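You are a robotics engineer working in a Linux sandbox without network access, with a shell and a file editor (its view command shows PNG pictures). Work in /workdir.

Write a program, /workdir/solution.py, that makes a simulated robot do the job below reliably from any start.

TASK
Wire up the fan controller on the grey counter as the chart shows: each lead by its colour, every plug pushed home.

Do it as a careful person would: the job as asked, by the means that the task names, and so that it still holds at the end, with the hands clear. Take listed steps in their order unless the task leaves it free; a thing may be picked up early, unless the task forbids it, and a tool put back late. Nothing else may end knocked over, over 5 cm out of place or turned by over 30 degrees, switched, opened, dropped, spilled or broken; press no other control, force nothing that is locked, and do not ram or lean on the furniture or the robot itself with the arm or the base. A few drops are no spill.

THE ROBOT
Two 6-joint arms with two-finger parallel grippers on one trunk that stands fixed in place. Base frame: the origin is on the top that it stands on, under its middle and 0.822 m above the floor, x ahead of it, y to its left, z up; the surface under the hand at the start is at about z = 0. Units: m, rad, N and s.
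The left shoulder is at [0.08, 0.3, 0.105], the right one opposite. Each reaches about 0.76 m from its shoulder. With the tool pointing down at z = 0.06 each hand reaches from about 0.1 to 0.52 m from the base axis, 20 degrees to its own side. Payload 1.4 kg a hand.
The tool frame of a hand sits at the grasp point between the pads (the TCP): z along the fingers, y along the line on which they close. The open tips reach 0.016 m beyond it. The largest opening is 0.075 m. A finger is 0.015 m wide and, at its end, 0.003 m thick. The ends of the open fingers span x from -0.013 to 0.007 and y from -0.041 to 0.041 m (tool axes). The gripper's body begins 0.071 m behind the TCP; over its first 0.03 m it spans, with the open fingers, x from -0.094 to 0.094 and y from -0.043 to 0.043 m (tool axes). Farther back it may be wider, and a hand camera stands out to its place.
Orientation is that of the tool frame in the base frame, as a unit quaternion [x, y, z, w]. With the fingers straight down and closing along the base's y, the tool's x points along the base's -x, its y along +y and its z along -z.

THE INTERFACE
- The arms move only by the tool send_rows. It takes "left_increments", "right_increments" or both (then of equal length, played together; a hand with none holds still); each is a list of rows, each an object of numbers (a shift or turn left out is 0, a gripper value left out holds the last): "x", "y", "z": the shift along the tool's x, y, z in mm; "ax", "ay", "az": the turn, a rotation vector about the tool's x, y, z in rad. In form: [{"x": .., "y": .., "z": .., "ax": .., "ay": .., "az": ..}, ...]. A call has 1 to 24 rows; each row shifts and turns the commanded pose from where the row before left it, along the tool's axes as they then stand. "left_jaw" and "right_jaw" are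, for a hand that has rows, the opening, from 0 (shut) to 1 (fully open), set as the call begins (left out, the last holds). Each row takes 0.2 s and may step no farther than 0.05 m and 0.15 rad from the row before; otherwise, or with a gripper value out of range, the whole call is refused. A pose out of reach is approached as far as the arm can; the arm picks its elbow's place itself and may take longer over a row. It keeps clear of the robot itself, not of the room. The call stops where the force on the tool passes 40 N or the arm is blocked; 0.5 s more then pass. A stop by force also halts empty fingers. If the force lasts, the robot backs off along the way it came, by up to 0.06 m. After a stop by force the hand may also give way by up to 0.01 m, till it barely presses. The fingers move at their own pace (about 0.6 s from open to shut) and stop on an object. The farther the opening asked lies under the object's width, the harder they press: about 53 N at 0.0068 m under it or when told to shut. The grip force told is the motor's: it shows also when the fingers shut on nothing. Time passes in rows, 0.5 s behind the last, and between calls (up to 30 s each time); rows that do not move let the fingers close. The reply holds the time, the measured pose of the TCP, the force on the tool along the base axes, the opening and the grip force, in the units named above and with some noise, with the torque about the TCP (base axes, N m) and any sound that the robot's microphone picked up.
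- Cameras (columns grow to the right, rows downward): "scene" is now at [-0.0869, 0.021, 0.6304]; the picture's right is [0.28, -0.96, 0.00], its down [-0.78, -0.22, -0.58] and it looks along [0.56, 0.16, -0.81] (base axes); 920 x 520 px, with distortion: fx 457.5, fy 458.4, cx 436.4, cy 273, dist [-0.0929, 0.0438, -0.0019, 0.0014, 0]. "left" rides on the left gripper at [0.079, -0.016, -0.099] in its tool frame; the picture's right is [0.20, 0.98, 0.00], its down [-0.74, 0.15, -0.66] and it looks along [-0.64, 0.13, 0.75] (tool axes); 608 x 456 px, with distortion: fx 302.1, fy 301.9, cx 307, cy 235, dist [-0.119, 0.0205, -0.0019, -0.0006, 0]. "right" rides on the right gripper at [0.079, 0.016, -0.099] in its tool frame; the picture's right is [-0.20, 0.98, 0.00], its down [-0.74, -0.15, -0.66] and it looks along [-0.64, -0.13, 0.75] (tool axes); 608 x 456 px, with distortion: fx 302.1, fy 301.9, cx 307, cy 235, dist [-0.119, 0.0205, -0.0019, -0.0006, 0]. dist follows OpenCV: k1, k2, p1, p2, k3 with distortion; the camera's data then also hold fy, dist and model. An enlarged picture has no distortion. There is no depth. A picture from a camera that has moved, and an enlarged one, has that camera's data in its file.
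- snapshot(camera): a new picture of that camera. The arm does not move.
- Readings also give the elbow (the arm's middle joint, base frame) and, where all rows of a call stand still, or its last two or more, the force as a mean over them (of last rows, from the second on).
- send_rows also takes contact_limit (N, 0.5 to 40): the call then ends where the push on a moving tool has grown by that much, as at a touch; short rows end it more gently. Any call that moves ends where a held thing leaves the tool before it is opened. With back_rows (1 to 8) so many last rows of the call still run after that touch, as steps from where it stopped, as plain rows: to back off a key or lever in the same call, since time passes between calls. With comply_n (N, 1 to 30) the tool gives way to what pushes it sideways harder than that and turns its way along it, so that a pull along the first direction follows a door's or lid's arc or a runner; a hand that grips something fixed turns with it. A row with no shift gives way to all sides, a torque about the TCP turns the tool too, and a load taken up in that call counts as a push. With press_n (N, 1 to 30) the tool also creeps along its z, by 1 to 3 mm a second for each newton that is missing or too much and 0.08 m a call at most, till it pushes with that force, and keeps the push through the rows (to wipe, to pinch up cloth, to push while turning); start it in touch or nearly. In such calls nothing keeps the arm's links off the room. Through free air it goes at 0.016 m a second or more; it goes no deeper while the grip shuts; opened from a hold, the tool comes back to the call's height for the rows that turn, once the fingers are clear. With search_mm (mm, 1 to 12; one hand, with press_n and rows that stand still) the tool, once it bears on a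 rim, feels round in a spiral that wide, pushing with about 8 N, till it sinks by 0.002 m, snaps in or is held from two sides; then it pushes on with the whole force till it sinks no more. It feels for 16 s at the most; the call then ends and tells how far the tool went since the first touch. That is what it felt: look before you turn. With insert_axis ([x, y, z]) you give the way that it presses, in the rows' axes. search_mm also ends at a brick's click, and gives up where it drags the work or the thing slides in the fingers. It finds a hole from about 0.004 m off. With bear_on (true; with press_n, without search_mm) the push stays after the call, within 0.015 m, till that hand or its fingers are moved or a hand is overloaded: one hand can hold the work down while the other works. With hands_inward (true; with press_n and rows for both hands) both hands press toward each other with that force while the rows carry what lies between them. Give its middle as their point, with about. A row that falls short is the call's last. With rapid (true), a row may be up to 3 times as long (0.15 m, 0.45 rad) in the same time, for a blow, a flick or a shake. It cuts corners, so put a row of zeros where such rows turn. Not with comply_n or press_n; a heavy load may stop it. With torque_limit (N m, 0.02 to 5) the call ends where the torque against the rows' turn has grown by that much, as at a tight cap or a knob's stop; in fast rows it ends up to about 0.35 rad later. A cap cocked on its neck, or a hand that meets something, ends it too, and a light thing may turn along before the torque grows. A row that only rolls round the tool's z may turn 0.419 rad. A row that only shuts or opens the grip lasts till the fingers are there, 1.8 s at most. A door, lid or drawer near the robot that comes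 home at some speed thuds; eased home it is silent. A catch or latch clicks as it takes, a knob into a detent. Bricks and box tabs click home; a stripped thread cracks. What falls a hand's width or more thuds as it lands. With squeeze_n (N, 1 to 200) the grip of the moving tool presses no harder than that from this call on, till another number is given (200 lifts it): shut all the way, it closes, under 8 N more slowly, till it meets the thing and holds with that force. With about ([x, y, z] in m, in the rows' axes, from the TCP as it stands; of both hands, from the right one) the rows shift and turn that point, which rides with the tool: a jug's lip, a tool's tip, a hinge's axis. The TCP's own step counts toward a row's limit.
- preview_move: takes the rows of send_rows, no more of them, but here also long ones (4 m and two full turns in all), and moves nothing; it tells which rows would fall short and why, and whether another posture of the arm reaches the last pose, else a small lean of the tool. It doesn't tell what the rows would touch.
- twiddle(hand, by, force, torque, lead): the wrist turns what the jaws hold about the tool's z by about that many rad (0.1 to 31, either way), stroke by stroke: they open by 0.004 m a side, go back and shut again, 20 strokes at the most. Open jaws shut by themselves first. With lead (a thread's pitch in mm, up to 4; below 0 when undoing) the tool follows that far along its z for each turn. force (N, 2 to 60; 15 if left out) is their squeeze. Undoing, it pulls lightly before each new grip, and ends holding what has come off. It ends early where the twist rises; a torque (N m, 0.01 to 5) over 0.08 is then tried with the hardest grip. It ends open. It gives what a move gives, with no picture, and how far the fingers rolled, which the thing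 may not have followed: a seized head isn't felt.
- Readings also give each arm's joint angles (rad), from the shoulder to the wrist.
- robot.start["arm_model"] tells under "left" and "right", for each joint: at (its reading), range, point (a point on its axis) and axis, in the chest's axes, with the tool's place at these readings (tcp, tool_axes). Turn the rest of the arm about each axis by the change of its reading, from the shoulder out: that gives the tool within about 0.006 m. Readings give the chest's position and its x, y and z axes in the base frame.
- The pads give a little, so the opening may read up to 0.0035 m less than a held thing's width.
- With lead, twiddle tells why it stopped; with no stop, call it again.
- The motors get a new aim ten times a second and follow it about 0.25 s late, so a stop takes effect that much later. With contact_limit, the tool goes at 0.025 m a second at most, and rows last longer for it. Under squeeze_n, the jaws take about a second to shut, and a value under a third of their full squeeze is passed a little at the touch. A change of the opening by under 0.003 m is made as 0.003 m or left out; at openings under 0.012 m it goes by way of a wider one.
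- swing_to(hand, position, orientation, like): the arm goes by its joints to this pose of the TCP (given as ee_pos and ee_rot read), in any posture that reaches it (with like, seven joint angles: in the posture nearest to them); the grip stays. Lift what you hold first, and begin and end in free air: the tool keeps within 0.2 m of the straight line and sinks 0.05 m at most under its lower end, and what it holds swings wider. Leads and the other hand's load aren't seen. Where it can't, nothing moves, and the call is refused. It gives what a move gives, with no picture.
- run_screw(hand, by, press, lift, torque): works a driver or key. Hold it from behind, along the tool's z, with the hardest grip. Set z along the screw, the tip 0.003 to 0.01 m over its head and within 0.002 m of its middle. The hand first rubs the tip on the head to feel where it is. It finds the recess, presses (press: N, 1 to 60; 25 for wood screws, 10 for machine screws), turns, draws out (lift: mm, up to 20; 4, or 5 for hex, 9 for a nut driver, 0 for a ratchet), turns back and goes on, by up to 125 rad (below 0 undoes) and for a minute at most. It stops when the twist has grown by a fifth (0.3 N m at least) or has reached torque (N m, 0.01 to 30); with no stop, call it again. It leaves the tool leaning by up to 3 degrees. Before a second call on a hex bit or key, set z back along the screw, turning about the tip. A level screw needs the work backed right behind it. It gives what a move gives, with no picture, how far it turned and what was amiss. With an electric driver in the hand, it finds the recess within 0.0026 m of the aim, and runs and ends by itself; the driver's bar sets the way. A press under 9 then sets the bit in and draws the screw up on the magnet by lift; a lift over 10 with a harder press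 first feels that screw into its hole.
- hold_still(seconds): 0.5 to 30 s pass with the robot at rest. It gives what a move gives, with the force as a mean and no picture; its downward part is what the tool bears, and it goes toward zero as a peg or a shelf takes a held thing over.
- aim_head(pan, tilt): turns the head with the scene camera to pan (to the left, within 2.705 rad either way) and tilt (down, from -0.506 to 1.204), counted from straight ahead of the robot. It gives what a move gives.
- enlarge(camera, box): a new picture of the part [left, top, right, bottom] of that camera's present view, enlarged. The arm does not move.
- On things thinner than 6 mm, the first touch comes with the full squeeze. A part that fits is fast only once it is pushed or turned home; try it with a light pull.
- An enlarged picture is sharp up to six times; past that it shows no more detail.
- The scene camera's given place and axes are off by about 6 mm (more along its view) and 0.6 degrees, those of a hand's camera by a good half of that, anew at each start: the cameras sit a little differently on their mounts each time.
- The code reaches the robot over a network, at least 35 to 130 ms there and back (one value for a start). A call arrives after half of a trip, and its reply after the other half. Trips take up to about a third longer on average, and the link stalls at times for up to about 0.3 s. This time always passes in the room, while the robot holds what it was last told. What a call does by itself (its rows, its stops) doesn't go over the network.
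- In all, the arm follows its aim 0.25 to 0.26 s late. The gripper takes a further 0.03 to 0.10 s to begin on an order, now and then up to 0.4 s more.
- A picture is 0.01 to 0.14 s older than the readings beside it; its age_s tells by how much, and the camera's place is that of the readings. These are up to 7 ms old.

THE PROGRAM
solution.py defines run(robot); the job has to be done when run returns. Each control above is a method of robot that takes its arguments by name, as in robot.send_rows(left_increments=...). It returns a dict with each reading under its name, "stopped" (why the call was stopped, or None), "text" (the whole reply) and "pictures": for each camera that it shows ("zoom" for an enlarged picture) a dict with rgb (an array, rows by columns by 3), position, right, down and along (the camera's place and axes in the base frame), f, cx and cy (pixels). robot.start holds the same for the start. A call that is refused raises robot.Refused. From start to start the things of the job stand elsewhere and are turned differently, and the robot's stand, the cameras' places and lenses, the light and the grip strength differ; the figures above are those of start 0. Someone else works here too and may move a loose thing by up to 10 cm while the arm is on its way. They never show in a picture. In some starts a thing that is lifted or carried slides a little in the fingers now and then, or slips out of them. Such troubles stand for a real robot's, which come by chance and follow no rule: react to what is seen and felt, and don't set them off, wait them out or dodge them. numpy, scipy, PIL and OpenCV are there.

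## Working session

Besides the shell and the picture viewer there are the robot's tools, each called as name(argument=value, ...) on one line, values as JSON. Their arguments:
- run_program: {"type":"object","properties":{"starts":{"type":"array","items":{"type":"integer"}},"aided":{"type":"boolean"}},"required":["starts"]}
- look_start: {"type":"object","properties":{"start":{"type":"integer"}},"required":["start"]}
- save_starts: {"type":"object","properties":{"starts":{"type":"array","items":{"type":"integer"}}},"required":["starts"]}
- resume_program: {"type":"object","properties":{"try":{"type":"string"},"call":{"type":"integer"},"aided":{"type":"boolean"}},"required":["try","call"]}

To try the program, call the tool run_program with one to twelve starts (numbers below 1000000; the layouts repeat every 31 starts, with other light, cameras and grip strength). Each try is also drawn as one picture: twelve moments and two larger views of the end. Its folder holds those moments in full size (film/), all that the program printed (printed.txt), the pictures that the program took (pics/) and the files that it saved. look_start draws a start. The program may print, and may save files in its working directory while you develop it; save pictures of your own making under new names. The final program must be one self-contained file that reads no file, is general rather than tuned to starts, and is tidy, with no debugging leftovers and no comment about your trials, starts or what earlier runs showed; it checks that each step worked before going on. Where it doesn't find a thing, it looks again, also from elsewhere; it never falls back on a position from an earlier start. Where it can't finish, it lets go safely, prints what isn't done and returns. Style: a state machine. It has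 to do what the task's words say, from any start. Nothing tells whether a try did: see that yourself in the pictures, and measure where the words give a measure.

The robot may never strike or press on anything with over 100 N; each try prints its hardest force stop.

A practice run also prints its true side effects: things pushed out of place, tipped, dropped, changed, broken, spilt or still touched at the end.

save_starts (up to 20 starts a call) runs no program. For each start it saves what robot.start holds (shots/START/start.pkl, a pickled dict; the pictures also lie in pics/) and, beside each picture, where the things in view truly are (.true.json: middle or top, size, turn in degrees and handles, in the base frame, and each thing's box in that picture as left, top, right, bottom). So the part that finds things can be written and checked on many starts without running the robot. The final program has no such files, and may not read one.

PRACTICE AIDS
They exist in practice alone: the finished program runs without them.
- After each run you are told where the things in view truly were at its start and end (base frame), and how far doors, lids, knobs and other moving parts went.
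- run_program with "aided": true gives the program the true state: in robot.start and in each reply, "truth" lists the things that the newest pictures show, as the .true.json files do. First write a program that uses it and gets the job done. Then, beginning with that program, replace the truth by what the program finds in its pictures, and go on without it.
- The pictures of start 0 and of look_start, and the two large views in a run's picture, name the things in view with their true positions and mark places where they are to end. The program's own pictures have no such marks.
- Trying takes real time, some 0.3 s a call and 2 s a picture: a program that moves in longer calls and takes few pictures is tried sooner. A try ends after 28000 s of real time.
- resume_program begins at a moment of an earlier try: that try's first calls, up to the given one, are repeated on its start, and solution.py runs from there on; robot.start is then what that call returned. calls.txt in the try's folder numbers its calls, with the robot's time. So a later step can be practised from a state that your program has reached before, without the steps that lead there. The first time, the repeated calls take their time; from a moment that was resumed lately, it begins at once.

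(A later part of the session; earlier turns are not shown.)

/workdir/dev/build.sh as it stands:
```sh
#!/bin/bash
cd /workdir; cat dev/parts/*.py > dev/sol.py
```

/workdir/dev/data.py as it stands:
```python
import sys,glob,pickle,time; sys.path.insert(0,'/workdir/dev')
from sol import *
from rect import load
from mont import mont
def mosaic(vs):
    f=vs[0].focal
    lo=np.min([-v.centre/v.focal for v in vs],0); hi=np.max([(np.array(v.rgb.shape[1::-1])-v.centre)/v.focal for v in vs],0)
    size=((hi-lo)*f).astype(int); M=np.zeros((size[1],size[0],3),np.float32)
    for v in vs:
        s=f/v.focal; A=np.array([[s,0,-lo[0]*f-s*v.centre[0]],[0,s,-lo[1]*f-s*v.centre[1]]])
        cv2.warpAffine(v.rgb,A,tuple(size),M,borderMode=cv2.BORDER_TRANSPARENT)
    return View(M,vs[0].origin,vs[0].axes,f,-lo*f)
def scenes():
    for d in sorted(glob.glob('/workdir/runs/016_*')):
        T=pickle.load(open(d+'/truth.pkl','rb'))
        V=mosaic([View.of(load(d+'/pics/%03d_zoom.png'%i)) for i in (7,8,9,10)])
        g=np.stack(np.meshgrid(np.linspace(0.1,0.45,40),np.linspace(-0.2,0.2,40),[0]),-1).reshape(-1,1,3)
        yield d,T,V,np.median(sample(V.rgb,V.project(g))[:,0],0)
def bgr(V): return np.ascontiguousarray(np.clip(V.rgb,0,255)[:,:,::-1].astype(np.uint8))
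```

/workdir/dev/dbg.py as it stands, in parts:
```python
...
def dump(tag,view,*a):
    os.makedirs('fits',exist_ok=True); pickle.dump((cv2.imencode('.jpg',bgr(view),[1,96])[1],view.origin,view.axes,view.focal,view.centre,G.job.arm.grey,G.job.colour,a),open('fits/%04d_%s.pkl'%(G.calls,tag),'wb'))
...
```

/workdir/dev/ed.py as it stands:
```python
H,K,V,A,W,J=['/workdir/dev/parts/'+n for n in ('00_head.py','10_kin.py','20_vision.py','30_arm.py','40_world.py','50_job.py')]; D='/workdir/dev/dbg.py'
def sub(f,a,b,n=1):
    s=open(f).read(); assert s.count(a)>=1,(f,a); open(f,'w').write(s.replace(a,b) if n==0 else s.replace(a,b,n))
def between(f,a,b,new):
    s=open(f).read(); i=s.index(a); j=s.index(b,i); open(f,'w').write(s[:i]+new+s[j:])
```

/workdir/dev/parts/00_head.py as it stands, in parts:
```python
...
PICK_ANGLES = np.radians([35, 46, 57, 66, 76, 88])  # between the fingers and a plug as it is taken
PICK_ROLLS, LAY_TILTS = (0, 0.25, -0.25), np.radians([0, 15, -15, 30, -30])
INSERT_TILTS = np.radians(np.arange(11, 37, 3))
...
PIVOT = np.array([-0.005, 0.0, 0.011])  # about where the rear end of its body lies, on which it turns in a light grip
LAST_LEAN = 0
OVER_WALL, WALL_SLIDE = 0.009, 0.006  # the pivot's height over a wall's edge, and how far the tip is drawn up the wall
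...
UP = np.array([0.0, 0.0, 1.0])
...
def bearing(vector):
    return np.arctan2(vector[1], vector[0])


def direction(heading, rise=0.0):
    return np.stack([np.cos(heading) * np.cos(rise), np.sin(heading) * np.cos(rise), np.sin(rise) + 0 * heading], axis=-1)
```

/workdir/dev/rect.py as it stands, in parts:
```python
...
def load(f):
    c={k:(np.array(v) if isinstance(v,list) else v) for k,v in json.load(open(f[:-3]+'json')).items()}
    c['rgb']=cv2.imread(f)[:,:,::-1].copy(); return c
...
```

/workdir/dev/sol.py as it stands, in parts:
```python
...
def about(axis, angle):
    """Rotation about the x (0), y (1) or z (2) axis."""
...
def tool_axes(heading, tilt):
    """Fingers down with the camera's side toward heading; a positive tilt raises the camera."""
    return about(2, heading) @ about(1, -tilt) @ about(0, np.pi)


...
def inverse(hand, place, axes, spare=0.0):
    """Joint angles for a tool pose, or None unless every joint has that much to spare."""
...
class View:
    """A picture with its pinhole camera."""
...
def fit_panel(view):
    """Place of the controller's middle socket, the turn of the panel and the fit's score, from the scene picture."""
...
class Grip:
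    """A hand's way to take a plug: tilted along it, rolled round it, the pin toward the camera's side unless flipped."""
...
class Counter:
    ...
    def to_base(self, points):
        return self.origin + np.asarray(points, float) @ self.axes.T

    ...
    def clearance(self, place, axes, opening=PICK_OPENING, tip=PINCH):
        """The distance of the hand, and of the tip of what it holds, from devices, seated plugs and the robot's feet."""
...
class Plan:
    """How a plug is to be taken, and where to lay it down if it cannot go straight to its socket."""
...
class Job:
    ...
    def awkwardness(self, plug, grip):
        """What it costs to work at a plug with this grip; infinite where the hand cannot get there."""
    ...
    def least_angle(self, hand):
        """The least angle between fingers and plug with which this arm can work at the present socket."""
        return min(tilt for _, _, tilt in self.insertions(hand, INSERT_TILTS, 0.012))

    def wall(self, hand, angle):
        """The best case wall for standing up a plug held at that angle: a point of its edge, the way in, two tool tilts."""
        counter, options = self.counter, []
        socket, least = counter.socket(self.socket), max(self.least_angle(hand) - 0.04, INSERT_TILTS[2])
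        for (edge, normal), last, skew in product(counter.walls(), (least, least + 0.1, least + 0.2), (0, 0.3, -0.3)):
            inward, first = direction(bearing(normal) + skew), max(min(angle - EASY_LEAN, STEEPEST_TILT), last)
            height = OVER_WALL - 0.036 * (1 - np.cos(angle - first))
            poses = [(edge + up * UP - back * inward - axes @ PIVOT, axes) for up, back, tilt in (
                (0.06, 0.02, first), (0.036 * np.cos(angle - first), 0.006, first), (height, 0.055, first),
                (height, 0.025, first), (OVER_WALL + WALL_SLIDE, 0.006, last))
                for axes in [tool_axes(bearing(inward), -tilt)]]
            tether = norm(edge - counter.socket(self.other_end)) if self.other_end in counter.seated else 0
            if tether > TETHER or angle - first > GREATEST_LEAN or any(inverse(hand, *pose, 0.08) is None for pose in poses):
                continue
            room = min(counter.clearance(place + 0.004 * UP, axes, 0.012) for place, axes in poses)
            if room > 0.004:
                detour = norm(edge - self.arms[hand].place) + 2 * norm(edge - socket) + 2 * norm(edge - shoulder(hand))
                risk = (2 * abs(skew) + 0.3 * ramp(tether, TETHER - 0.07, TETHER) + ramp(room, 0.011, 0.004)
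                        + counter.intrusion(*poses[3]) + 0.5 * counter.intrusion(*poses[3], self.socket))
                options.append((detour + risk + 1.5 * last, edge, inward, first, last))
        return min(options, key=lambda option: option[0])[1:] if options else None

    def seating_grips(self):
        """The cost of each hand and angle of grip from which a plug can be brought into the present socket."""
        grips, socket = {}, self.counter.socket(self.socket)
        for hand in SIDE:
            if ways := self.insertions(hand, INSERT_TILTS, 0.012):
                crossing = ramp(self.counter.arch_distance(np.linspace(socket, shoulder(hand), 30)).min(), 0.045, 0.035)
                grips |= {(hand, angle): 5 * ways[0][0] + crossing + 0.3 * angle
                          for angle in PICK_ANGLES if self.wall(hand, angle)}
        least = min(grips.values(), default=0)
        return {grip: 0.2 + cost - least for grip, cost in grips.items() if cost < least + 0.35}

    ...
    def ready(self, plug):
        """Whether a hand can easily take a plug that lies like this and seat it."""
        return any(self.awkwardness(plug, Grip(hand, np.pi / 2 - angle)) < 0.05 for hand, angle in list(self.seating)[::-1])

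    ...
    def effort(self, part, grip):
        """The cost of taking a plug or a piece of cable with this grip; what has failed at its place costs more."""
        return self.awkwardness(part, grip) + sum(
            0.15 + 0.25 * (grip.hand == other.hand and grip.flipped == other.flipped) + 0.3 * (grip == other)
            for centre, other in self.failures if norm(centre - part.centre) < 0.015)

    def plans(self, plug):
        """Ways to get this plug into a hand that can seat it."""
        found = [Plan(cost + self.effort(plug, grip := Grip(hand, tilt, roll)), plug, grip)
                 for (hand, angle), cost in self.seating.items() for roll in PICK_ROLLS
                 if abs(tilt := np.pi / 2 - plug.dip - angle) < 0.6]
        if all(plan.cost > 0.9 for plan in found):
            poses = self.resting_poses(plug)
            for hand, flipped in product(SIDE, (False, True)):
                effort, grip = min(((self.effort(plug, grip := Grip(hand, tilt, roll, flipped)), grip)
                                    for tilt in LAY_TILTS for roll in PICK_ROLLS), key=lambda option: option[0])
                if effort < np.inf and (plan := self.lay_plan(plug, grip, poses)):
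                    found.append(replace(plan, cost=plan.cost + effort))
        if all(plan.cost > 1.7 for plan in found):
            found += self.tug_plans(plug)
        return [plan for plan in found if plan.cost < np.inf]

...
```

```bash
cd /workdir; cat > dev/layouts.py <<'E'
import sys,json,glob,os; sys.path.insert(0,'/workdir/dev')
from fits import *
def origins():
    f='/workdir/dev/origins.pkl'
    if not os.path.exists(f):
        out={}
        for n in range(31):
            s=pickle.load(open('/workdir/shots/%d/start.pkl'%n,'rb'))
            V=View.of(s['pictures']['scene']); out[n]=fit_panel(V)
        pickle.dump(out,open(f,'wb'))
    return pickle.load(open(f,'rb'))
def job_for(n,dx=0,dy=0):
    class R: start=pickle.load(open('/workdir/shots/0/start.pkl','rb'))
    j=Job(R); p,t,_=origins()[n]; j.counter.origin=np.array([p[0]+dx,p[1]+dy,0]); j.counter.axes=about(2,t); return j
if __name__=='__main__':
    for n,(p,t,s) in origins().items(): print(n,(np.array(p)*1000).round(),round(np.degrees(t),1),round(s,2),end=' | ')
E
python dev/layouts.py
```

```text
0 [342. 141.] 0.4 0.7 | 1 [330. 136.] 0.4 0.7 | 2 [345. 178.] -1.1 0.74 | 3 [347. 137.] -0.0 0.67 | 4 [342. 225.] -0.1 0.7 | 5 [331. 125.] 0.2 0.68 | 6 [339. 233.] -0.3 0.75 | 7 [347. 135.] -0.8 0.61 | 8 [329. 136.] -0.4 0.7 | 9 [329. 126.] -0.4 0.7 | 10 [341. 234.] -0.1 0.57 | 11 [349. 134.] 0.8 0.66 | 12 [340. 231.] -0.3 0.6 | 13 [340. 124.] -0.5 0.7 | 14 [321. 129.] 0.2 0.67 | 15 [335. 182.] 0.6 0.67 | 16 [338. 138.] 0.2 0.67 | 17 [344. 137.] -0.0 0.69 | 18 [288. 137.] -0.2 0.62 | 19 [330. 137.] 0.4 0.67 | 20 [322. 123.] -0.6 0.58 | 21 [336. 130.] -0.7 0.68 | 22 [336. 236.] -0.0 0.71 | 23 [301. 193.] 0.2 0.67 | 24 [345. 134.] -0.4 0.67 | 25 [326. 225.] 0.2 0.6 | 26 [286. 138.] 0.5 0.66 | 27 [315.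 124.] -0.8 0.69 | 28 [343. 231.] -0.3 0.67 | 29 [338. 130.] -0.8 0.69 | 30 [330. 224.] -0.7 0.56 | 
```

```bash
cd /workdir; cat > /tmp/q15.py <<'E'
import sys; sys.path.insert(0,'/workdir/dev')
from layouts import *
from multiprocessing import Pool
def one(n):
    j=job_for(n); c=j.counter; row=[]
    for colour,*ends in WIRING:
        for s,o in (ends,ends[::-1]):
            j.colour,j.socket,j.other_end=colour,s,o
            g=j.seating_grips(); t=''
            for h in SIDE:
                a=[int(round(np.degrees(x))) for hh,x in g if hh==h]
                if a: t+=h[0].upper()+str(max(a))
            row.append('%-6s'%t); c.seated[s]=colour
    return '%2d %s '%(n,(c.origin[:2]*1000).round().astype(int))+' '.join(row)
print(' '*13+' '.join('%-6s'%(s[:3]+s.split()[1][:2]) for _,*e in WIRING for s in e))
ns=[int(a) for a in sys.argv[1:]] or sorted(range(31),key=lambda n:origins()[n][0][1])
with Pool(8) as p: print('\n'.join(p.map(one,ns)))
E
nproc; time python /tmp/q15.py
```

```text
2
             conPO  batPO  conFA  bloFA  conAL  buzAL  conME  hubME  conPI  hubPI  batLI  griLI 
20 [322 123] L88R88 R88    L88    L88    L88    L88    L88    L88    L88    L88    R88    R88   
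27 [315 124] L88R88 L66R88 L88    L88    L88    L88    L88    L88    L88    L88    R88    R88   
13 [340 124] L88R88 R88    L88    L88    L88    L88    L88    L88    L88    L88    R88    R88   
 5 [331 125] L88R88 R88    L88    L88    L88    L88    L88    L88    L88    L88    R88    R88   
 9 [329 126] L88R88 R88    L88    L88    L88    L88    L88    L88    L88    L88    R88    R88   
14 [321 129] L88R88 L76R88 L88    L88    L88    L88    L88    L88    L88    L88    R88    R88   
21 [336 130] L88R88 R88    L88    L88    L88    L88    L88    L88    L88    L88    R88    R88   
29 [338 130] L88R88 R88    L88    L88    L88    L88    L88    L88    L88    L88    R88    R88   
24 [345 134] L88R88 R88    L88    L88    L88    L88    L88    L88    L88    L88    R88    R88   
11 [349 134] L88R88 R88    L88    L88    L88    L88    L88    L88    L88    L88    R88    R88   
 7 [347 135] L88R88 R88    L88    L88    L88    L88    L88    L88    L88    L88    R88    R88   
 1 [330 136] L88R88 R88    L88    L88    L88    L88    L88    L88    L88    L88    R88    R88   
 8 [329 136] L88R88 L76R88 L88    L88    L88    L88    L88    L88    L88    L88    R88    R88   
18 [288 137] L88R88 L76R88 L88    L88    L88    L88    L88    L88    L88    L88    R88    R88   
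19 [330 137] L88R88 L76R88 L88    L88    L88    L88    L88    L88    L88    L88    R88    R88   
17 [344 137] L88R88 R88    L88    L88    L88    L88    L88    L88    L88    L88    R88    R88   
 3 [347 137] L88R88 R88    L88    L88    L88    L88    L88    L88    L88    L88    R88    R88   
16 [338 138] L88R88 R88    L88    L88    L88    L88    L88    L88    L88    L88    R88    R88   
26 [286 138] L88R88 L76R88 L88    L88    L88    L88    L88    L88    L88    L88    R88    R88   
 0 [342 141] L88R88 R88    L88    L88    L88    L88    L88    L88    L88    L88    R88    R88   
 2 [345 178] L88R88 L88R88 L88    L88    L88    L88    L88    L88    L88    L88    R46    R57   
15 [335 182] L88R88 L88R88 L88    L88    L88    L88    L88    L88    L88    L88    R57    R57   
23 [301 193] L88R88 L88R88 L88    L88    L88    L88    L88    L88    L88    L88    R88    R88   
30 [330 224] L88R88 L88R88 L88    L88    L88    L88    L88    L88    L88    L88    R46    R46   
25 [326 225] L88R88 L88R88 L88    L88    L88    L88    L88    L88    L88    L88    R46    R46   
 4 [342 225] L88R88 L88R88 L88    L88    L88    L88    L88    L88    L88    L88    R46    R46   
12 [340 231] L88R88 L88R88 L88    L88    L88    L88    L88    L88    L88    L88    R46    R46   
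28 [343 231] L88R88 L88R88 L88    L88    L88    L88    L88    L88    L88    L88    R46    R46   
 6 [339 233] L88R88 L88R88 L88    L88    L88    L88    L88    L88    L88    L88    R46    R46   
10 [341 234] L88R88 L88R88 L88    L88    L88    L88    L88    L88    L88    L88    R46    R46   
22 [336 236] L88R88 L88R88 L88    L88    L88    L88    L88    L88    L88    L88    R46    R46   
real	5m50.632s
user	11m30.102s
sys	0m0.219s
```

```bash
cd /workdir; cat > /tmp/q16.py <<'E'
import sys; sys.path.insert(0,'/workdir/dev')
from layouts import *
def margin(hand,p,a):
    q=inverse(hand,p,a,-1)
    if q is None: return -9,9
    m=np.minimum(q-JOINT_LOW,JOINT_HIGH-q); return m.min(),m.argmin()
for n in (2,22):
    j=job_for(n); c=j.counter
    for colour,*ends in WIRING[:5]:
        for s in ends: c.seated[s]=colour
    for s in WIRING[5][1:]:
        j.socket=s; print(n,s,'least',np.degrees(j.least_angle('right')))
    for name,(e,nn) in {'grill-331':((0.163,-0.331),-90),'grill-405':((0.163,-0.405),90),'ctl back':((0.075,-0.11),180),'bat-160':((0.163,-0.160),-90),'bat-278':((0.163,-0.278),90)}.items():
      edge=c.to_base([*e,TOP]); normal=c.axes@direction(np.radians(nn))
      sg={-90:-1,90:1,180:1}[nn]
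      for skew in (0.3*sg,0.45*sg,0.6*sg):
        out=[]
        for last in np.radians([23,27,31,35]):
          for angle in np.radians([57,88]):
            inward, first = direction(bearing(normal) + skew), max(min(angle - EASY_LEAN, STEEPEST_TILT), last)
            lean=angle-first
            height = OVER_WALL - 0.036 * (1 - np.cos(lean)); back=0.022+0.036*np.sin(lean)
            poses = [(edge + up * UP - bk * inward - axes @ PIVOT, axes) for up, bk, tilt in (
                (0.06, 0.02, first), (0.036 * np.cos(lean), 0.006, first), (height, back, first),
                (height, 0.025, first), (OVER_WALL + WALL_SLIDE, 0.006, last))
                for axes in [tool_axes(bearing(inward), -tilt)]]
            ms=[margin('right',*p) for p in poses]; k=int(np.argmin([m[0] for m in ms]))
            rooms=[c.clearance(place + 0.004 * UP, axes, 0.012) for place, axes in poses]
            out.append('%5.2f(j%d p%d) %3d(p%d)'%(*ms[k],k,min(rooms)*1000,np.argmin(rooms)))
        print('%-10s %5.2f'%(name,skew),' | '.join(out[::2])); print(' '*16,' | '.join(out[1::2]))
E
python /tmp/q16.py
```

```text
2 battery LIGHT least 23.0
2 grill LIGHT least 17.0
grill-331  -0.30  0.27(j3 p0)  12(p2) |  0.36(j3 p0)  12(p4) |  0.44(j3 p0)  11(p4) |  0.52(j3 p0)  11(p4)
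                  0.47(j3 p4)   4(p2) |  0.55(j3 p4)   4(p2) |  0.62(j3 p4)   4(p2) |  0.62(j3 p0)   4(p2)
grill-331  -0.45  0.34(j3 p0)  10(p3) |  0.44(j3 p0)  11(p3) |  0.54(j3 p0)  11(p3) |  0.63(j3 p0)  11(p4)
                  0.54(j3 p4)   5(p2) |  0.63(j3 p4)   5(p2) |  0.72(j3 p4)   5(p2) |  0.75(j3 p0)   5(p2)
grill-331  -0.60  0.39(j3 p0)   8(p3) |  0.51(j3 p0)   8(p3) |  0.62(j3 p0)   9(p3) |  0.73(j3 p0)   9(p3)
                  0.60(j3 p4)   8(p2) |  0.70(j3 p4)   8(p2) |  0.80(j3 p4)   8(p2) |  0.86(j3 p0)   8(p2)
grill-405   0.30  0.05(j3 p0)  12(p4) |  0.06(j3 p0)  12(p4) |  0.06(j3 p0)  11(p4) |  0.07(j3 p0)  11(p4)
                  0.06(j3 p0)  12(p4) |  0.06(j3 p0)  12(p4) |  0.06(j3 p0)  11(p4) |  0.06(j3 p0)  11(p4)
grill-405   0.45  0.14(j3 p0)  10(p3) |  0.17(j3 p0)  11(p3) |  0.20(j3 p0)  11(p3) |  0.23(j3 p0)  11(p4)
                  0.26(j3 p0)  10(p3) |  0.26(j3 p0)  10(p3) |  0.26(j3 p0)  10(p3) |  0.26(j3 p0)  10(p3)
grill-405   0.60  0.23(j3 p0)   8(p3) |  0.28(j3 p0)   8(p3) |  0.33(j3 p0)   9(p3) |  0.38(j3 p0)   9(p3)
                  0.41(j3 p4)   8(p3) |  0.43(j3 p0)   8(p3) |  0.43(j3 p0)   8(p3) |  0.43(j3 p0)   8(p3)
ctl back    0.30 -9.00(j9 p0)  12(p4) |  0.17(j2 p0)  12(p4) |  0.38(j2 p0)  11(p4) |  0.54(j2 p0)  11(p4)
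                  0.38(j2 p4)   8(p2) |  0.54(j2 p4)   8(p2) |  0.67(j2 p4)   8(p2) |  0.71(j2 p0)   8(p2)
ctl back    0.45 -0.11(j2 p0)  10(p3) |  0.23(j2 p0)  11(p3) |  0.43(j2 p0)  11(p3) |  0.59(j2 p0)  11(p4)
                  0.42(j2 p4)  10(p3) |  0.58(j2 p4)  10(p3) |  0.72(j2 p4)  10(p3) |  0.76(j2 p0)  10(p3)
ctl back    0.60 -0.05(j2 p0)   8(p3) |  0.27(j2 p0)   8(p3) |  0.47(j2 p0)   9(p3) |  0.63(j2 p0)   9(p3)
                  0.45(j2 p4)   8(p3) |  0.61(j2 p4)   8(p3) |  0.75(j2 p4)   8(p3) |  0.80(j2 p0)   8(p3)
bat-160    -0.30 -9.00(j9 p0)   7(p4) | -9.00(j9 p0)   6(p4) | -9.00(j9 p0)   5(p4) |  0.10(j2 p0)   4(p3)
                 -9.00(j9 p4)  -6(p3) |  0.10(j2 p4)  -6(p3) |  0.31(j2 p4)  -6(p3) |  0.36(j2 p0)  -6(p3)
bat-160    -0.45 -9.00(j9 p0)   8(p4) | -9.00(j9 p0)   7(p4) | -0.11(j2 p0)   6(p3) |  0.22(j2 p0)   4(p3)
                 -0.18(j2 p4)  -6(p3) |  0.20(j2 p4)  -6(p3) |  0.40(j2 p4)  -6(p3) |  0.46(j2 p0)  -6(p3)
bat-160    -0.60 -9.00(j9 p0)   8(p3) | -9.00(j9 p0)   8(p3) |  0.02(j2 p0)   6(p3) |  0.30(j2 p0)   4(p3)
                 -0.05(j2 p4)  -3(p3) |  0.26(j2 p4)  -3(p3) |  0.46(j2 p4)  -3(p3) |  0.53(j2 p2)  -3(p3)
bat-278     0.30 -9.00(j9 p0)  12(p2) | -9.00(j9 p0)  12(p4) | -9.00(j9 p0)  11(p4) | -9.00(j9 p0)  11(p4)
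                 -9.00(j9 p0)   4(p2) | -9.00(j9 p0)   4(p2) | -9.00(j9 p0)   4(p2) | -9.00(j9 p0)   4(p2)
bat-278     0.45 -9.00(j9 p0)  10(p2) | -9.00(j9 p0)  11(p3) | -9.00(j9 p0)  11(p3) | -9.00(j9 p0)  11(p4)
                 -9.00(j9 p0)   5(p2) | -9.00(j9 p0)   5(p2) | -9.00(j9 p0)   5(p2) | -9.00(j9 p0)   5(p2)
bat-278     0.60 -9.00(j9 p0)   8(p3) | -9.00(j9 p0)   8(p3) | -0.26(j2 p0)   9(p3) | -0.13(j3 p0)   9(p3)
                 -0.09(j3 p0)   8(p2) | -0.09(j3 p0)   8(p2) | -0.09(j3 p0)   8(p2) | -0.09(j3 p0)   8(p2)
22 battery LIGHT least 29.000000000000004
22 grill LIGHT least 20.0
grill-331  -0.30  0.20(j2 p0)  12(p2) |  0.34(j3 p0)  12(p4) |  0.45(j3 p0)  11(p4) |  0.55(j3 p0)  11(p4)
                  0.46(j3 p4)   4(p2) |  0.55(j3 p4)   4(p2) |  0.64(j3 p4)   4(p2) |  0.67(j3 p0)   4(p2)
grill-331  -0.45  0.26(j2 p0)  10(p3) |  0.42(j2 p0)  11(p3) |  0.54(j3 p0)  11(p3) |  0.66(j3 p0)  11(p4)
                  0.53(j3 p4)   5(p2) |  0.63(j3 p4)   5(p2) |  0.74(j3 p4)   5(p2) |  0.79(j3 p0)   5(p2)
grill-331  -0.60  0.31(j2 p0)   8(p3) |  0.47(j2 p0)   8(p3) |  0.61(j2 p0)   9(p3) |  0.74(j3 p0)   9(p3)
                  0.58(j3 p4)   8(p2) |  0.70(j3 p4)   8(p2) |  0.81(j3 p4)   8(p2) |  0.88(j2 p0)   8(p2)
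grill-405   0.30 -0.09(j3 p0)  12(p4) | -0.10(j3 p0)  12(p4) | -0.11(j3 p0)  11(p4) | -0.13(j3 p0)  11(p4)
                 -0.16(j3 p0)  12(p4) | -0.16(j3 p0)  12(p4) | -0.16(j3 p0)  11(p4) | -0.16(j3 p0)  11(p4)
grill-405   0.45  0.02(j3 p0)  10(p3) |  0.03(j3 p0)  11(p3) |  0.05(j3 p0)  11(p3) |  0.06(j3 p0)  11(p4)
                  0.07(j3 p0)  10(p3) |  0.07(j3 p0)  10(p3) |  0.07(j3 p0)  10(p3) |  0.07(j3 p0)  10(p3)
grill-405   0.60  0.11(j3 p0)   8(p3) |  0.15(j3 p0)   8(p3) |  0.19(j3 p0)   9(p3) |  0.23(j3 p0)   9(p3)
                  0.27(j3 p0)   8(p3) |  0.27(j3 p0)   8(p3) |  0.27(j3 p0)   8(p3) |  0.27(j3 p0)   8(p3)
ctl back    0.30 -9.00(j9 p0)  12(p4) | -9.00(j9 p0)  12(p4) | -9.00(j9 p0)  11(p4) |  0.04(j2 p0)  11(p4)
                 -9.00(j9 p4)   8(p2) |  0.02(j2 p4)   8(p2) |  0.27(j2 p4)   8(p2) |  0.34(j2 p0)   8(p2)
ctl back    0.45 -9.00(j9 p0)  10(p3) | -9.00(j9 p0)  11(p3) | -9.00(j9 p0)  11(p3) |  0.17(j2 p0)  11(p4)
                 -9.00(j9 p4)  10(p3) |  0.13(j2 p4)  10(p3) |  0.36(j2 p4)  10(p3) |  0.43(j2 p0)  10(p3)
ctl back    0.60 -9.00(j9 p0)   8(p3) | -9.00(j9 p0)   8(p3) | -0.12(j2 p0)   9(p3) |  0.24(j2 p0)   9(p3)
                 -9.00(j9 p4)   8(p3) |  0.19(j2 p4)   8(p3) |  0.41(j2 p4)   8(p3) |  0.48(j2 p2)   8(p3)
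bat-160    -0.30 -9.00(j9 p0)   7(p4) | -9.00(j9 p0)   6(p4) | -9.00(j9 p0)   5(p4) | -9.00(j9 p0)   4(p3)
                 -9.00(j9 p4)  -6(p3) | -9.00(j9 p4)  -6(p3) | -9.00(j9 p4)  -6(p3) | -0.05(j2 p0)  -6(p3)
bat-160    -0.45 -9.00(j9 p0)   8(p4) | -9.00(j9 p0)   7(p4) | -9.00(j9 p0)   6(p3) | -9.00(j9 p0)   4(p3)
                 -9.00(j9 p4)  -6(p3) | -9.00(j9 p4)  -6(p3) | -0.03(j2 p4)  -6(p3) |  0.12(j2 p2)  -6(p3)
bat-160    -0.60 -9.00(j9 p0)   8(p3) | -9.00(j9 p0)   8(p3) | -9.00(j9 p0)   6(p3) | -9.00(j9 p0)   4(p3)
                 -9.00(j9 p4)  -3(p3) | -9.00(j9 p4)  -3(p3) |  0.08(j2 p4)  -3(p3) |  0.18(j2 p2)  -3(p3)
bat-278     0.30 -9.00(j9 p0)  12(p2) | -9.00(j9 p0)  12(p4) | -9.00(j9 p0)  11(p4) | -9.00(j9 p0)  11(p4)
                 -9.00(j9 p0)   4(p2) | -9.00(j9 p0)   4(p2) | -9.00(j9 p0)   4(p2) | -9.00(j9 p0)   4(p2)
bat-278     0.45 -9.00(j9 p0)  10(p2) | -9.00(j9 p0)  11(p3) | -9.00(j9 p0)  11(p3) | -9.00(j9 p0)  11(p4)
                 -9.00(j9 p0)   5(p2) | -9.00(j9 p0)   5(p2) | -9.00(j9 p0)   5(p2) | -9.00(j9 p0)   5(p2)
bat-278     0.60 -9.00(j9 p0)   8(p3) | -9.00(j9 p0)   8(p3) | -9.00(j9 p0)   9(p3) | -9.00(j9 p0)   9(p3)
                 -9.00(j9 p0)   8(p2) | -9.00(j9 p0)   8(p2) | -9.00(j9 p0)   8(p2) | -9.00(j9 p0)   8(p2)
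```

```bash
cd /workdir; python - <<'E'
import sys; sys.path.insert(0,'dev')
from ed import *
sub(J,'''            height = OVER_WALL - 0.036 * (1 - np.cos(angle - first))
            poses = [(edge + up * UP - back * inward - axes @ PIVOT, axes) for up, back, tilt in (
                (0.06, 0.02, first), (0.036 * np.cos(angle - first), 0.006, first), (height, 0.055, first),
                (height, 0.025, first), (OVER_WALL + WALL_SLIDE, 0.006, last))
                for axes in [tool_axes(bearing(inward), -tilt)]]''','''            drop, out = 0.036 * np.cos(angle - first), 0.036 * np.sin(angle - first)  # from the pivot to the pin's tip
            height = OVER_WALL - 0.036 + drop
            poses = [(edge + up * UP - back * inward - axes @ PIVOT, axes) for up, back, tilt in (
                (0.06, 0.02, first), (drop, 0.006, first), (height, 0.024 + out, first),
                (height, 0.025, first), (OVER_WALL + WALL_SLIDE, 0.006, last - LAST_LEAN))
                for axes in [tool_axes(bearing(inward), -tilt)]]''')
sub(J,'''        least = min(grips.values(), default=0)
        return {grip: 0.2 + cost - least for grip, cost in grips.items() if cost < least + 0.35}''','''        least = min((cost for (_, angle), cost in grips.items() if angle > np.pi / 2 - PICK_TILT), default=0)
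        return {grip: 0.31 + cost - least for grip, cost in grips.items() if cost < least + 0.24}

    def seating_picks(self, plug, rolls):
        """Cost and grip of the ways to take a plug from which it can be seated."""
        return [(cost, Grip(hand, tilt, roll)) for (hand, angle), cost in self.seating.items() for roll in rolls
                if abs(tilt := np.pi / 2 - plug.dip - angle) < PICK_TILT]''')
sub(J,'''        return any(self.awkwardness(plug, Grip(hand, np.pi / 2 - angle)) < 0.05 for hand, angle in list(self.seating)[::-1])''','''        return any(self.awkwardness(plug, grip) < 0.05 for _, grip in self.seating_picks(plug, [0])[::-1])''')
sub(J,'''        found = [Plan(cost + self.effort(plug, grip := Grip(hand, tilt, roll)), plug, grip)
                 for (hand, angle), cost in self.seating.items() for roll in PICK_ROLLS
                 if abs(tilt := np.pi / 2 - plug.dip - angle) < 0.6]''','''        found = [Plan(cost + self.effort(plug, grip), plug, grip) for cost, grip in self.seating_picks(plug, PICK_ROLLS)]''')
sub(H,'''PICK_ROLLS, LAY_TILTS =''','''PICK_TILT = 0.6  # tilted farther, the fingers' backs meet the counter
PICK_ROLLS, LAY_TILTS =''')
E
sh dev/build.sh; sh dev/sum.sh 053_start4 | grep -A40 'yel con' | head -30; echo; sh dev/sum.sh 053_start18 | grep 'yel'; echo;  sh dev/sum.sh 053_start1; echo; sh dev/sum.sh 053_start10
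```

```text
903 yel con.PIT L (379,461) c0.48 t2 17/-2/88 22/-7/20 c OK
973 yel hub.PIT L (407,425) c1.74 t-29 F ->(325,400)@-59 !plug is not where it was
984 yel hub.PIT L (410,425) c1.90 t-29 ->(350,500)@150 !plug is not where it was
993 yel hub.PIT L (428,395) c2.14 t0 F ->(302,6)@1 TUG !fingers missed cable
1010 yel hub.PIT L (358,449) c2.41 t-14 F ->(259,7)@8 TUG
1041 search
1046 yel hub.PIT L (358,396) c2.06 t-14 F ->(215,5)@5 TUG !fingers missed cable
1064 search
1069 yel hub.PIT L (373,398) c2.06 t-14 F ->(239,2)@7 TUG !fingers missed cable
1086 search
1091 yel hub.PIT L (426,363) c2.11 t0 F ->(225,450)@119 !plug is not where it was
1102 yel hub.PIT L (302,381) c2.38 t-14 F ->(275,500)@150 !fingers do not get down round pl
1127 search
1132 yel hub.PIT L (380,378) c2.02 t-14 F ->(232,3)@1 TUG !fingers missed cable
1146 search
1151 yel hub.PIT L (379,378) c2.47 t0 F ->(257,5)@3 TUG [stop1156] !hand cannot get to lead
1163 search
1168 yel hub.PIT L (430,365) c2.55 t0 F ->(250,475)@119 [stop1173] !hand cannot get to lead
1180 search
1185 yel hub.PIT L (274,357) c2.95 t-14 ->(304,4)@2 TUG
1216 yel hub.PIT L (401,506) c1.16 t0 F ->(300,500)@-30
1248 ora bat.LIG R (362,-18) c0.91 t-29 F ->(275,-25)@119
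1281 ora bat.LIG L (280,-28) c0.84 t0 ->(250,-25)@119
1314 ora bat.LIG L (257,-28) c0.89 t0 ->(200,0)@135
1346 ora bat.LIG L (206,-1) c0.95 t0 ->(200,-25)@135
1378 ora bat.LIG L (202,-27) c1.03 t0 ->(200,-50)@135
1410 ora bat.LIG L (201,-51) c1.03 t0 ->(200,-75)@135
1441 ora bat.LIG L (200,-75) c0.95 t0 ->(100,-150)@165
1472 ora bat.LIG R (100,-146) c0.83 t29 ->(100,-125)@165
1502 ora bat.LIG R (107,-124) c1.09 t14 ->(250,-300)@-90

894 yel con.PIT L (406,347) c1.12 t-14 ->(350,350)@-120
924 yel con.PIT L (361,353) c0.75 t23 !plug is not where it was
933 yel con.PIT L (360,352) c1.22 t13 !plug is not where it was
942 yel con.PIT L (360,352) c1.77 t2 !fingers do not get down round pl
972 yel con.PIT L (365,354) c1.50 t-14 F ->(275,325)@-90
1004 yel con.PIT L (278,328) c0.32 t32
1006 yel con.PIT L (307,332) c0.32 t32 19/-8/58 23/-8/19 c OK
1076 yel hub.PIT L (330,291) c2.30 t0 F ->(277,9)@4 TUG [stop1080] !hand cannot get to lead
1087 yel hub.PIT L (244,266) c1.12 t13 r14
1089 yel hub.PIT L (244,266) c1.49 t2 r14 !plug is not where it was
1108 yel hub.PIT L (260,280) c1.92 t2 r14
1111 yel hub.PIT L (260,280) c1.81 t-5 r14 [stop1117] [stop1124] !hand cannot get to lead
1131 yel hub.PIT L (244,268) c2.34 t13 r14
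1133 yel hub.PIT L (244,268) c1.79 t-8 !fingers do not get down round pl
1164 yel hub.PIT L (252,284) c1.98 t2 r14 !plug is not where it was
1174 yel hub.PIT L (280,286) c2.04 t-14 F ->(298,360)@2 TUG
1202 yel hub.PIT L (289,377) c0.57 t2
1205 yel hub.PIT L (289,377) c0.49 t2 21/3/80 16/2/30 c OK


20 red con.POW R (256,4) c0.48 t2 20/-1/88 !plug has left fingers
64 red con.POW L (218,11) c0.41 t13 24/-2/71 25/-3/36 26/-5/26 c OK
158 red bat.POW L (472,28) c2.11 t0 r14 F ->(250,-75)@-120 [stop170] !hand cannot get to lead
179 red bat.POW R (471,28) c2.73 t-29 ->(375,-75)@-120 [stop187] [stop195] !hand cannot get to lead
202 red bat.POW L (451,137) c2.68 t-14 ->(393,-65)@2 TUG !fingers missed cable
219 red bat.POW L (469,18) c2.23 t-14 r14 F ->(375,-75)@-120 !place is out of reach
241 red bat.POW L (451,126) c2.40 t14 F ->(438,3)@8 TUG !hand cannot get to lead
252 red bat.POW L (469,20) c2.63 t14 r14 F ->(225,-25)@-149 !place is out of reach
256 red bat.POW L (470,20) c2.63 t14 r14 F ->(225,-25)@-149 !place is out of reach
260 red bat.POW L (468,20) c2.62 t14 r14 F ->(225,-25)@-149 !place is out of reach
264 red bat.POW L (469,20) c2.63 t14 r14 F ->(225,-25)@-149 !place is out of reach
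268 red bat.POW L (469,20) c2.63 t14 r14 F ->(225,-25)@-149 !place is out of reach
272 red bat.POW L (468,20) c2.62 t14 r14 F ->(225,-25)@-149 !place is out of reach
276 red bat.POW L (468,20) c2.63 t14 r14 F ->(225,-25)@-149 !place is out of reach
280 blu con.FAN L (220,363) c0.32 t32 23/-5/53 26/-6/19 c OK
347 blu blo.FAN L (200,325) c0.44 t13 21/-2/60 22/-5/30 c OK
422 whi con.ALA L (403,-87) c0.96 t23 r-14 !place is out of reach
426 whi con.ALA R (397,-87) c0.99 t0 F ->(250,-25)@105
459 whi con.ALA L (255,-23) c0.48 t2 22/-1/88 22/-4/28 c OK
528 whi buz.ALA R (442,-95) c1.19 t0 ->(225,-25)@180
561 whi buz.ALA L (228,-58) c0.99 t0 F ->(225,-25)@180
596 whi buz.ALA R (229,-56) c1.15 t0 ->(175,75)@165
626 whi buz.ALA L (174,72) c0.41 t13 21/-3/74 24/-9/29 c w OK
735 gre con.MEA L (170,31) c0.41 t13 22/-5/73 22/-6/48 24/-7/23 c OK
831 gre hub.MEA L (176,68) c0.36 t23 22/-6/63 27/-6/20 c OK
908 yel con.PIT L (387,383) c0.32 t32 22/-5/55 25/-7/26 c OK
979 yel hub.PIT L (376,283) c1.03 t13 21/-4/71 [stop1005] !arm was stopped on its way [stop1008] !arm was stopped on its way
1015 gre hub.MEA L (442,277) c1.34 t-29 F ->(225,175)@-120
1018 gre hub.MEA L (442,277) c1.10 t-29 F ->(225,175)@-120 !hand cannot get to lead
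1028 gre hub.MEA L (406,260) c1.51 t-29 F ->(225,200)@-120 !plug is not where it was
1038 gre hub.MEA L (408,260) c2.18 t-14 F ->(225,200)@-120 !plug is not where it was
1048 search
1063 gre hub.MEA L (449,282) c1.55 t-14 F ->(225,175)@-120
1097 gre hub.MEA R (240,186) c1.91 t-14 r14 F ->(225,150)@90
1102 gre hub.MEA L (207,180) c2.02 t0 ->(308,2)@3 TUG
1132 gre hub.MEA L (309,285) c0.40 t23 25/3/103 !plug cannot be stood up in finge
1182 gre hub.MEA L (227,285) c2.22 t14 F ->(275,375)@135
1184 gre hub.MEA L (208,277) c0.32 t32 22/-5/97 !plug has left fingers
1228 gre hub.MEA L (492,450) c0.90 t-14 ->(400,425)@-165
1230 gre hub.MEA L (483,444) c0.41 t-11 25/-2/114 !plug cannot be stood up in finge
1263 gre hub.MEA L (368,429) c0.41 t13 20/-3/91 21/-2/97 23/-2/44 26/-9/47 !place is out of reach
1373 gre hub.MEA L (430,372) c0.64 t32 23/-7/48 !plug has left fingers
1419 gre hub.MEA L (392,306) c1.21 t-14 F ->(250,250)@-105
1451 gre hub.MEA L (251,242) c3.15 t0 F ->(325,375)@135
1454 gre hub.MEA L (251,242) c3.51 t-14 r-14 F ->(275,375)@90
1481 yel hub.PIT R (282,206) c1.33 t29 F ->(125,150)@180 !plug is not where it was
1493 yel hub.PIT R (282,206) c2.03 t29 F ->(125,150)@180 !plug is not where it was
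1505 yel hub.PIT L (282,206) c2.61 t-29 ->(225,425)@135
1537 yel hub.PIT L (229,408) c0.32 t32 24/-6/50 !arm was stopped on its way
1577 yel hub.PIT L (325,372) c0.32 t32 23/-4/52 26/-8/31 c w OK
1662 ora bat.LIG R (330,-88) c0.91 t0 F ->(250,-100)@119


20 red con.POW L (257,68) c0.41 t13
23 red con.POW L (257,68) c0.38 t23 !fingers do not get down round pl
55 red con.POW L (214,77) c0.67 t23 20/-3/66 !plug has left fingers
104 red con.POW L (334,75) c0.48 t2 20/-3/87 24/-7/29 c OK
182 red bat.POW L (259,38) c0.48 t2
187 red bat.POW R (259,38) c0.51 t2 21/-2/87 23/-5/45 24/-5/34 c OK
286 blu con.FAN L (190,352) c0.32 t32 22/-5/56 24/-5/19 c OK
353 blu blo.FAN L (178,358) c0.44 t23 18/-6/62 !plug has left fingers
399 blu blo.FAN L (320,404) c0.41 t13 20/-2/71 21/-5/28 c OK
472 whi con.ALA R (445,-4) c1.07 t-29 F ->(275,75)@119
507 whi con.ALA L (274,74) c0.45 t13 20/-2/74 !plug has left fingers
555 whi con.ALA L (384,48) c1.90 t-29 F ->(200,25)@-149 !plug is not where it was
565 whi con.ALA R (378,45) c1.99 t-14 F ->(200,0)@165
569 whi con.ALA L (378,45) c1.15 t2 !hand cannot get to lead
581 whi con.ALA R (384,45) c2.16 t-14 F ->(200,0)@165
585 whi con.ALA L (364,69) c1.03 t29 F ->(225,0)@-135 !hand cannot get to lead
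597 whi con.ALA R (378,45) c2.11 t-14 F ->(200,0)@165
601 whi con.ALA L (360,49) c0.32 t32 !hand cannot get to lead
613 whi con.ALA R (378,45) c2.17 t-14 F ->(200,0)@165
617 whi con.ALA L (378,45) c1.75 t0 F ->(200,25)@-149 !fingers do not get down round pl
651 whi con.ALA R (375,40) c2.52 t0 F ->(200,25)@180
683 whi con.ALA L (277,318) c1.76 t-14 F ->(150,550)@180
715 whi con.ALA L (263,167) c1.71 t-14 F ->(250,475)@150
749 search
770 whi con.ALA L (242,468) c0.32 t32 22/-6/55 24/-6/22 c OK
839 search
862 whi buz.ALA L (171,517) c0.57 t13 20/-4/78 !plug has left fingers
906 whi buz.ALA L (460,341) c1.24 t6
909 whi buz.ALA L (460,341) c0.89 t0 F ->(450,400)@105
941 whi buz.ALA L (454,404) c0.79 t2 22/0/84 !plug has left fingers
986 gre con.MEA L (152,136) c0.36 t23 22/-4/64 !plug has left fingers
1031 gre con.MEA L (107,162) c0.40 t32 21/-6/57 23/-7/28 c OK
1101 gre hub.MEA L (457,298) c0.48 t-13 16/-2/66 21/-7/36 c OK
1174 yel con.PIT L (380,464) c0.64 t13 20/-2/76 24/-7/18 c OK
1240 yel hub.PIT L (470,436) c0.36 t32 20/-4/55 19/-9/31 c w OK
1346 ora bat.LIG L (286,374) c2.92 t-29 r14 ->(225,75)@135
1348 ora bat.LIG L (286,374) c1.86 t-29 ->(225,75)@135
1379 ora bat.LIG R (282,70) c1.82 t-29 ->(300,-325)@-90
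1413 ora bat.LIG L (361,49) c3.61 t14 ->(189,8)@8 TUG
1446 ora bat.LIG R (180,42) c2.35 t0 F ->(250,-200)@-59
1450 ora bat.LIG L (180,42) c0.82 t0 ->(175,25)@135
1483 ora bat.LIG L (178,24) c2.07 t0 ->(200,-25)@135
1516 ora bat.LIG L (196,-27) c1.59 t0 ->(200,-50)@135
1548 search
1565 ora bat.LIG L (198,-54) c0.95 t0 ->(200,-75)@135
1596 ora bat.LIG L (199,-74) c1.63 t0 ->(100,-150)@165
1627 ora bat.LIG R (99,-144) c1.08 t29 ->(125,-150)@165
1659 ora bat.LIG R (128,-146) c1.67 t14 ->(150,-150)@150
1691 search
1719 ora bat.LIG R (188,-218) c6.75 t14 F ->(275,-200)@105 TUG
1752 ora bat.LIG L (255,-126) c1.70 t-14 ->(275,-100)@119
1784 ora bat.LIG R (276,-97) c2.52 t0 F ->(325,-75)@105
1787 ora bat.LIG L (276,-97) c0.88 t-14 ->(300,-50)@119
1818 whi buz.ALA L (345,319) c1.88 t23
1821 whi buz.ALA L (345,319) c2.18 t23 24/-4/62 25/-5/30 c OK
1902 ora bat.LIG L (304,-48) c1.23 t-14 ->(275,-50)@119
1936 ora bat.LIG L (277,-53) c1.78 t0 ->(225,-75)@135
1965 ora bat.LIG L (235,-72) c1.56 t0 ->(200,-75)@135
1996 ora bat.LIG L (202,-73) c1.42 t0 ->(100,-150)@165
```

```bash
cd /workdir; cat dev/g.py; ls runs/053_start4/v* -d; ls runs/053_start4/ | head; python dev/g.py 053_start4 0,0,1000,750 3 0.62 0903_sc 0973_sc 0984_sc 0993_sc 1010_sc 1041_sc 2>&1 | tail -3
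```

```text
"""g.py RUN x0,y0,x1,y1 cols scale file...  crops of dbg pictures"""
import sys,glob,cv2,numpy as np
R=sorted(glob.glob('/workdir/runs/%s'%sys.argv[1]))[-1]; x0,y0,x1,y1=map(int,sys.argv[2].split(',')); cols=int(sys.argv[3]); s=float(sys.argv[4]); ims=[]
for n in sys.argv[5:]:
    for f in sorted(glob.glob(R+'/dbg/%s*'%n))[:1]:
        im=cv2.resize(cv2.imread(f)[y0:y1,x0:x1],None,fx=s,fy=s,interpolation=cv2.INTER_AREA if s<1 else cv2.INTER_CUBIC); cv2.putText(im,f.split('/')[-1][:9],(4,18),0,0.6,(255,255,0),2); ims.append(im)
ims+=[np.zeros_like(ims[0])]*(-len(ims)%cols)
cv2.imwrite('/workdir/view/m0.png',np.vstack([np.hstack(ims[i:i+cols]) for i in range(0,len(ims),cols)]))
calls.txt
dbg
film
film.png
fits
log.txt
pics
printed.txt
solution.py
stls: cannot access 'runs/053_start4/v*': No such file or directory
```

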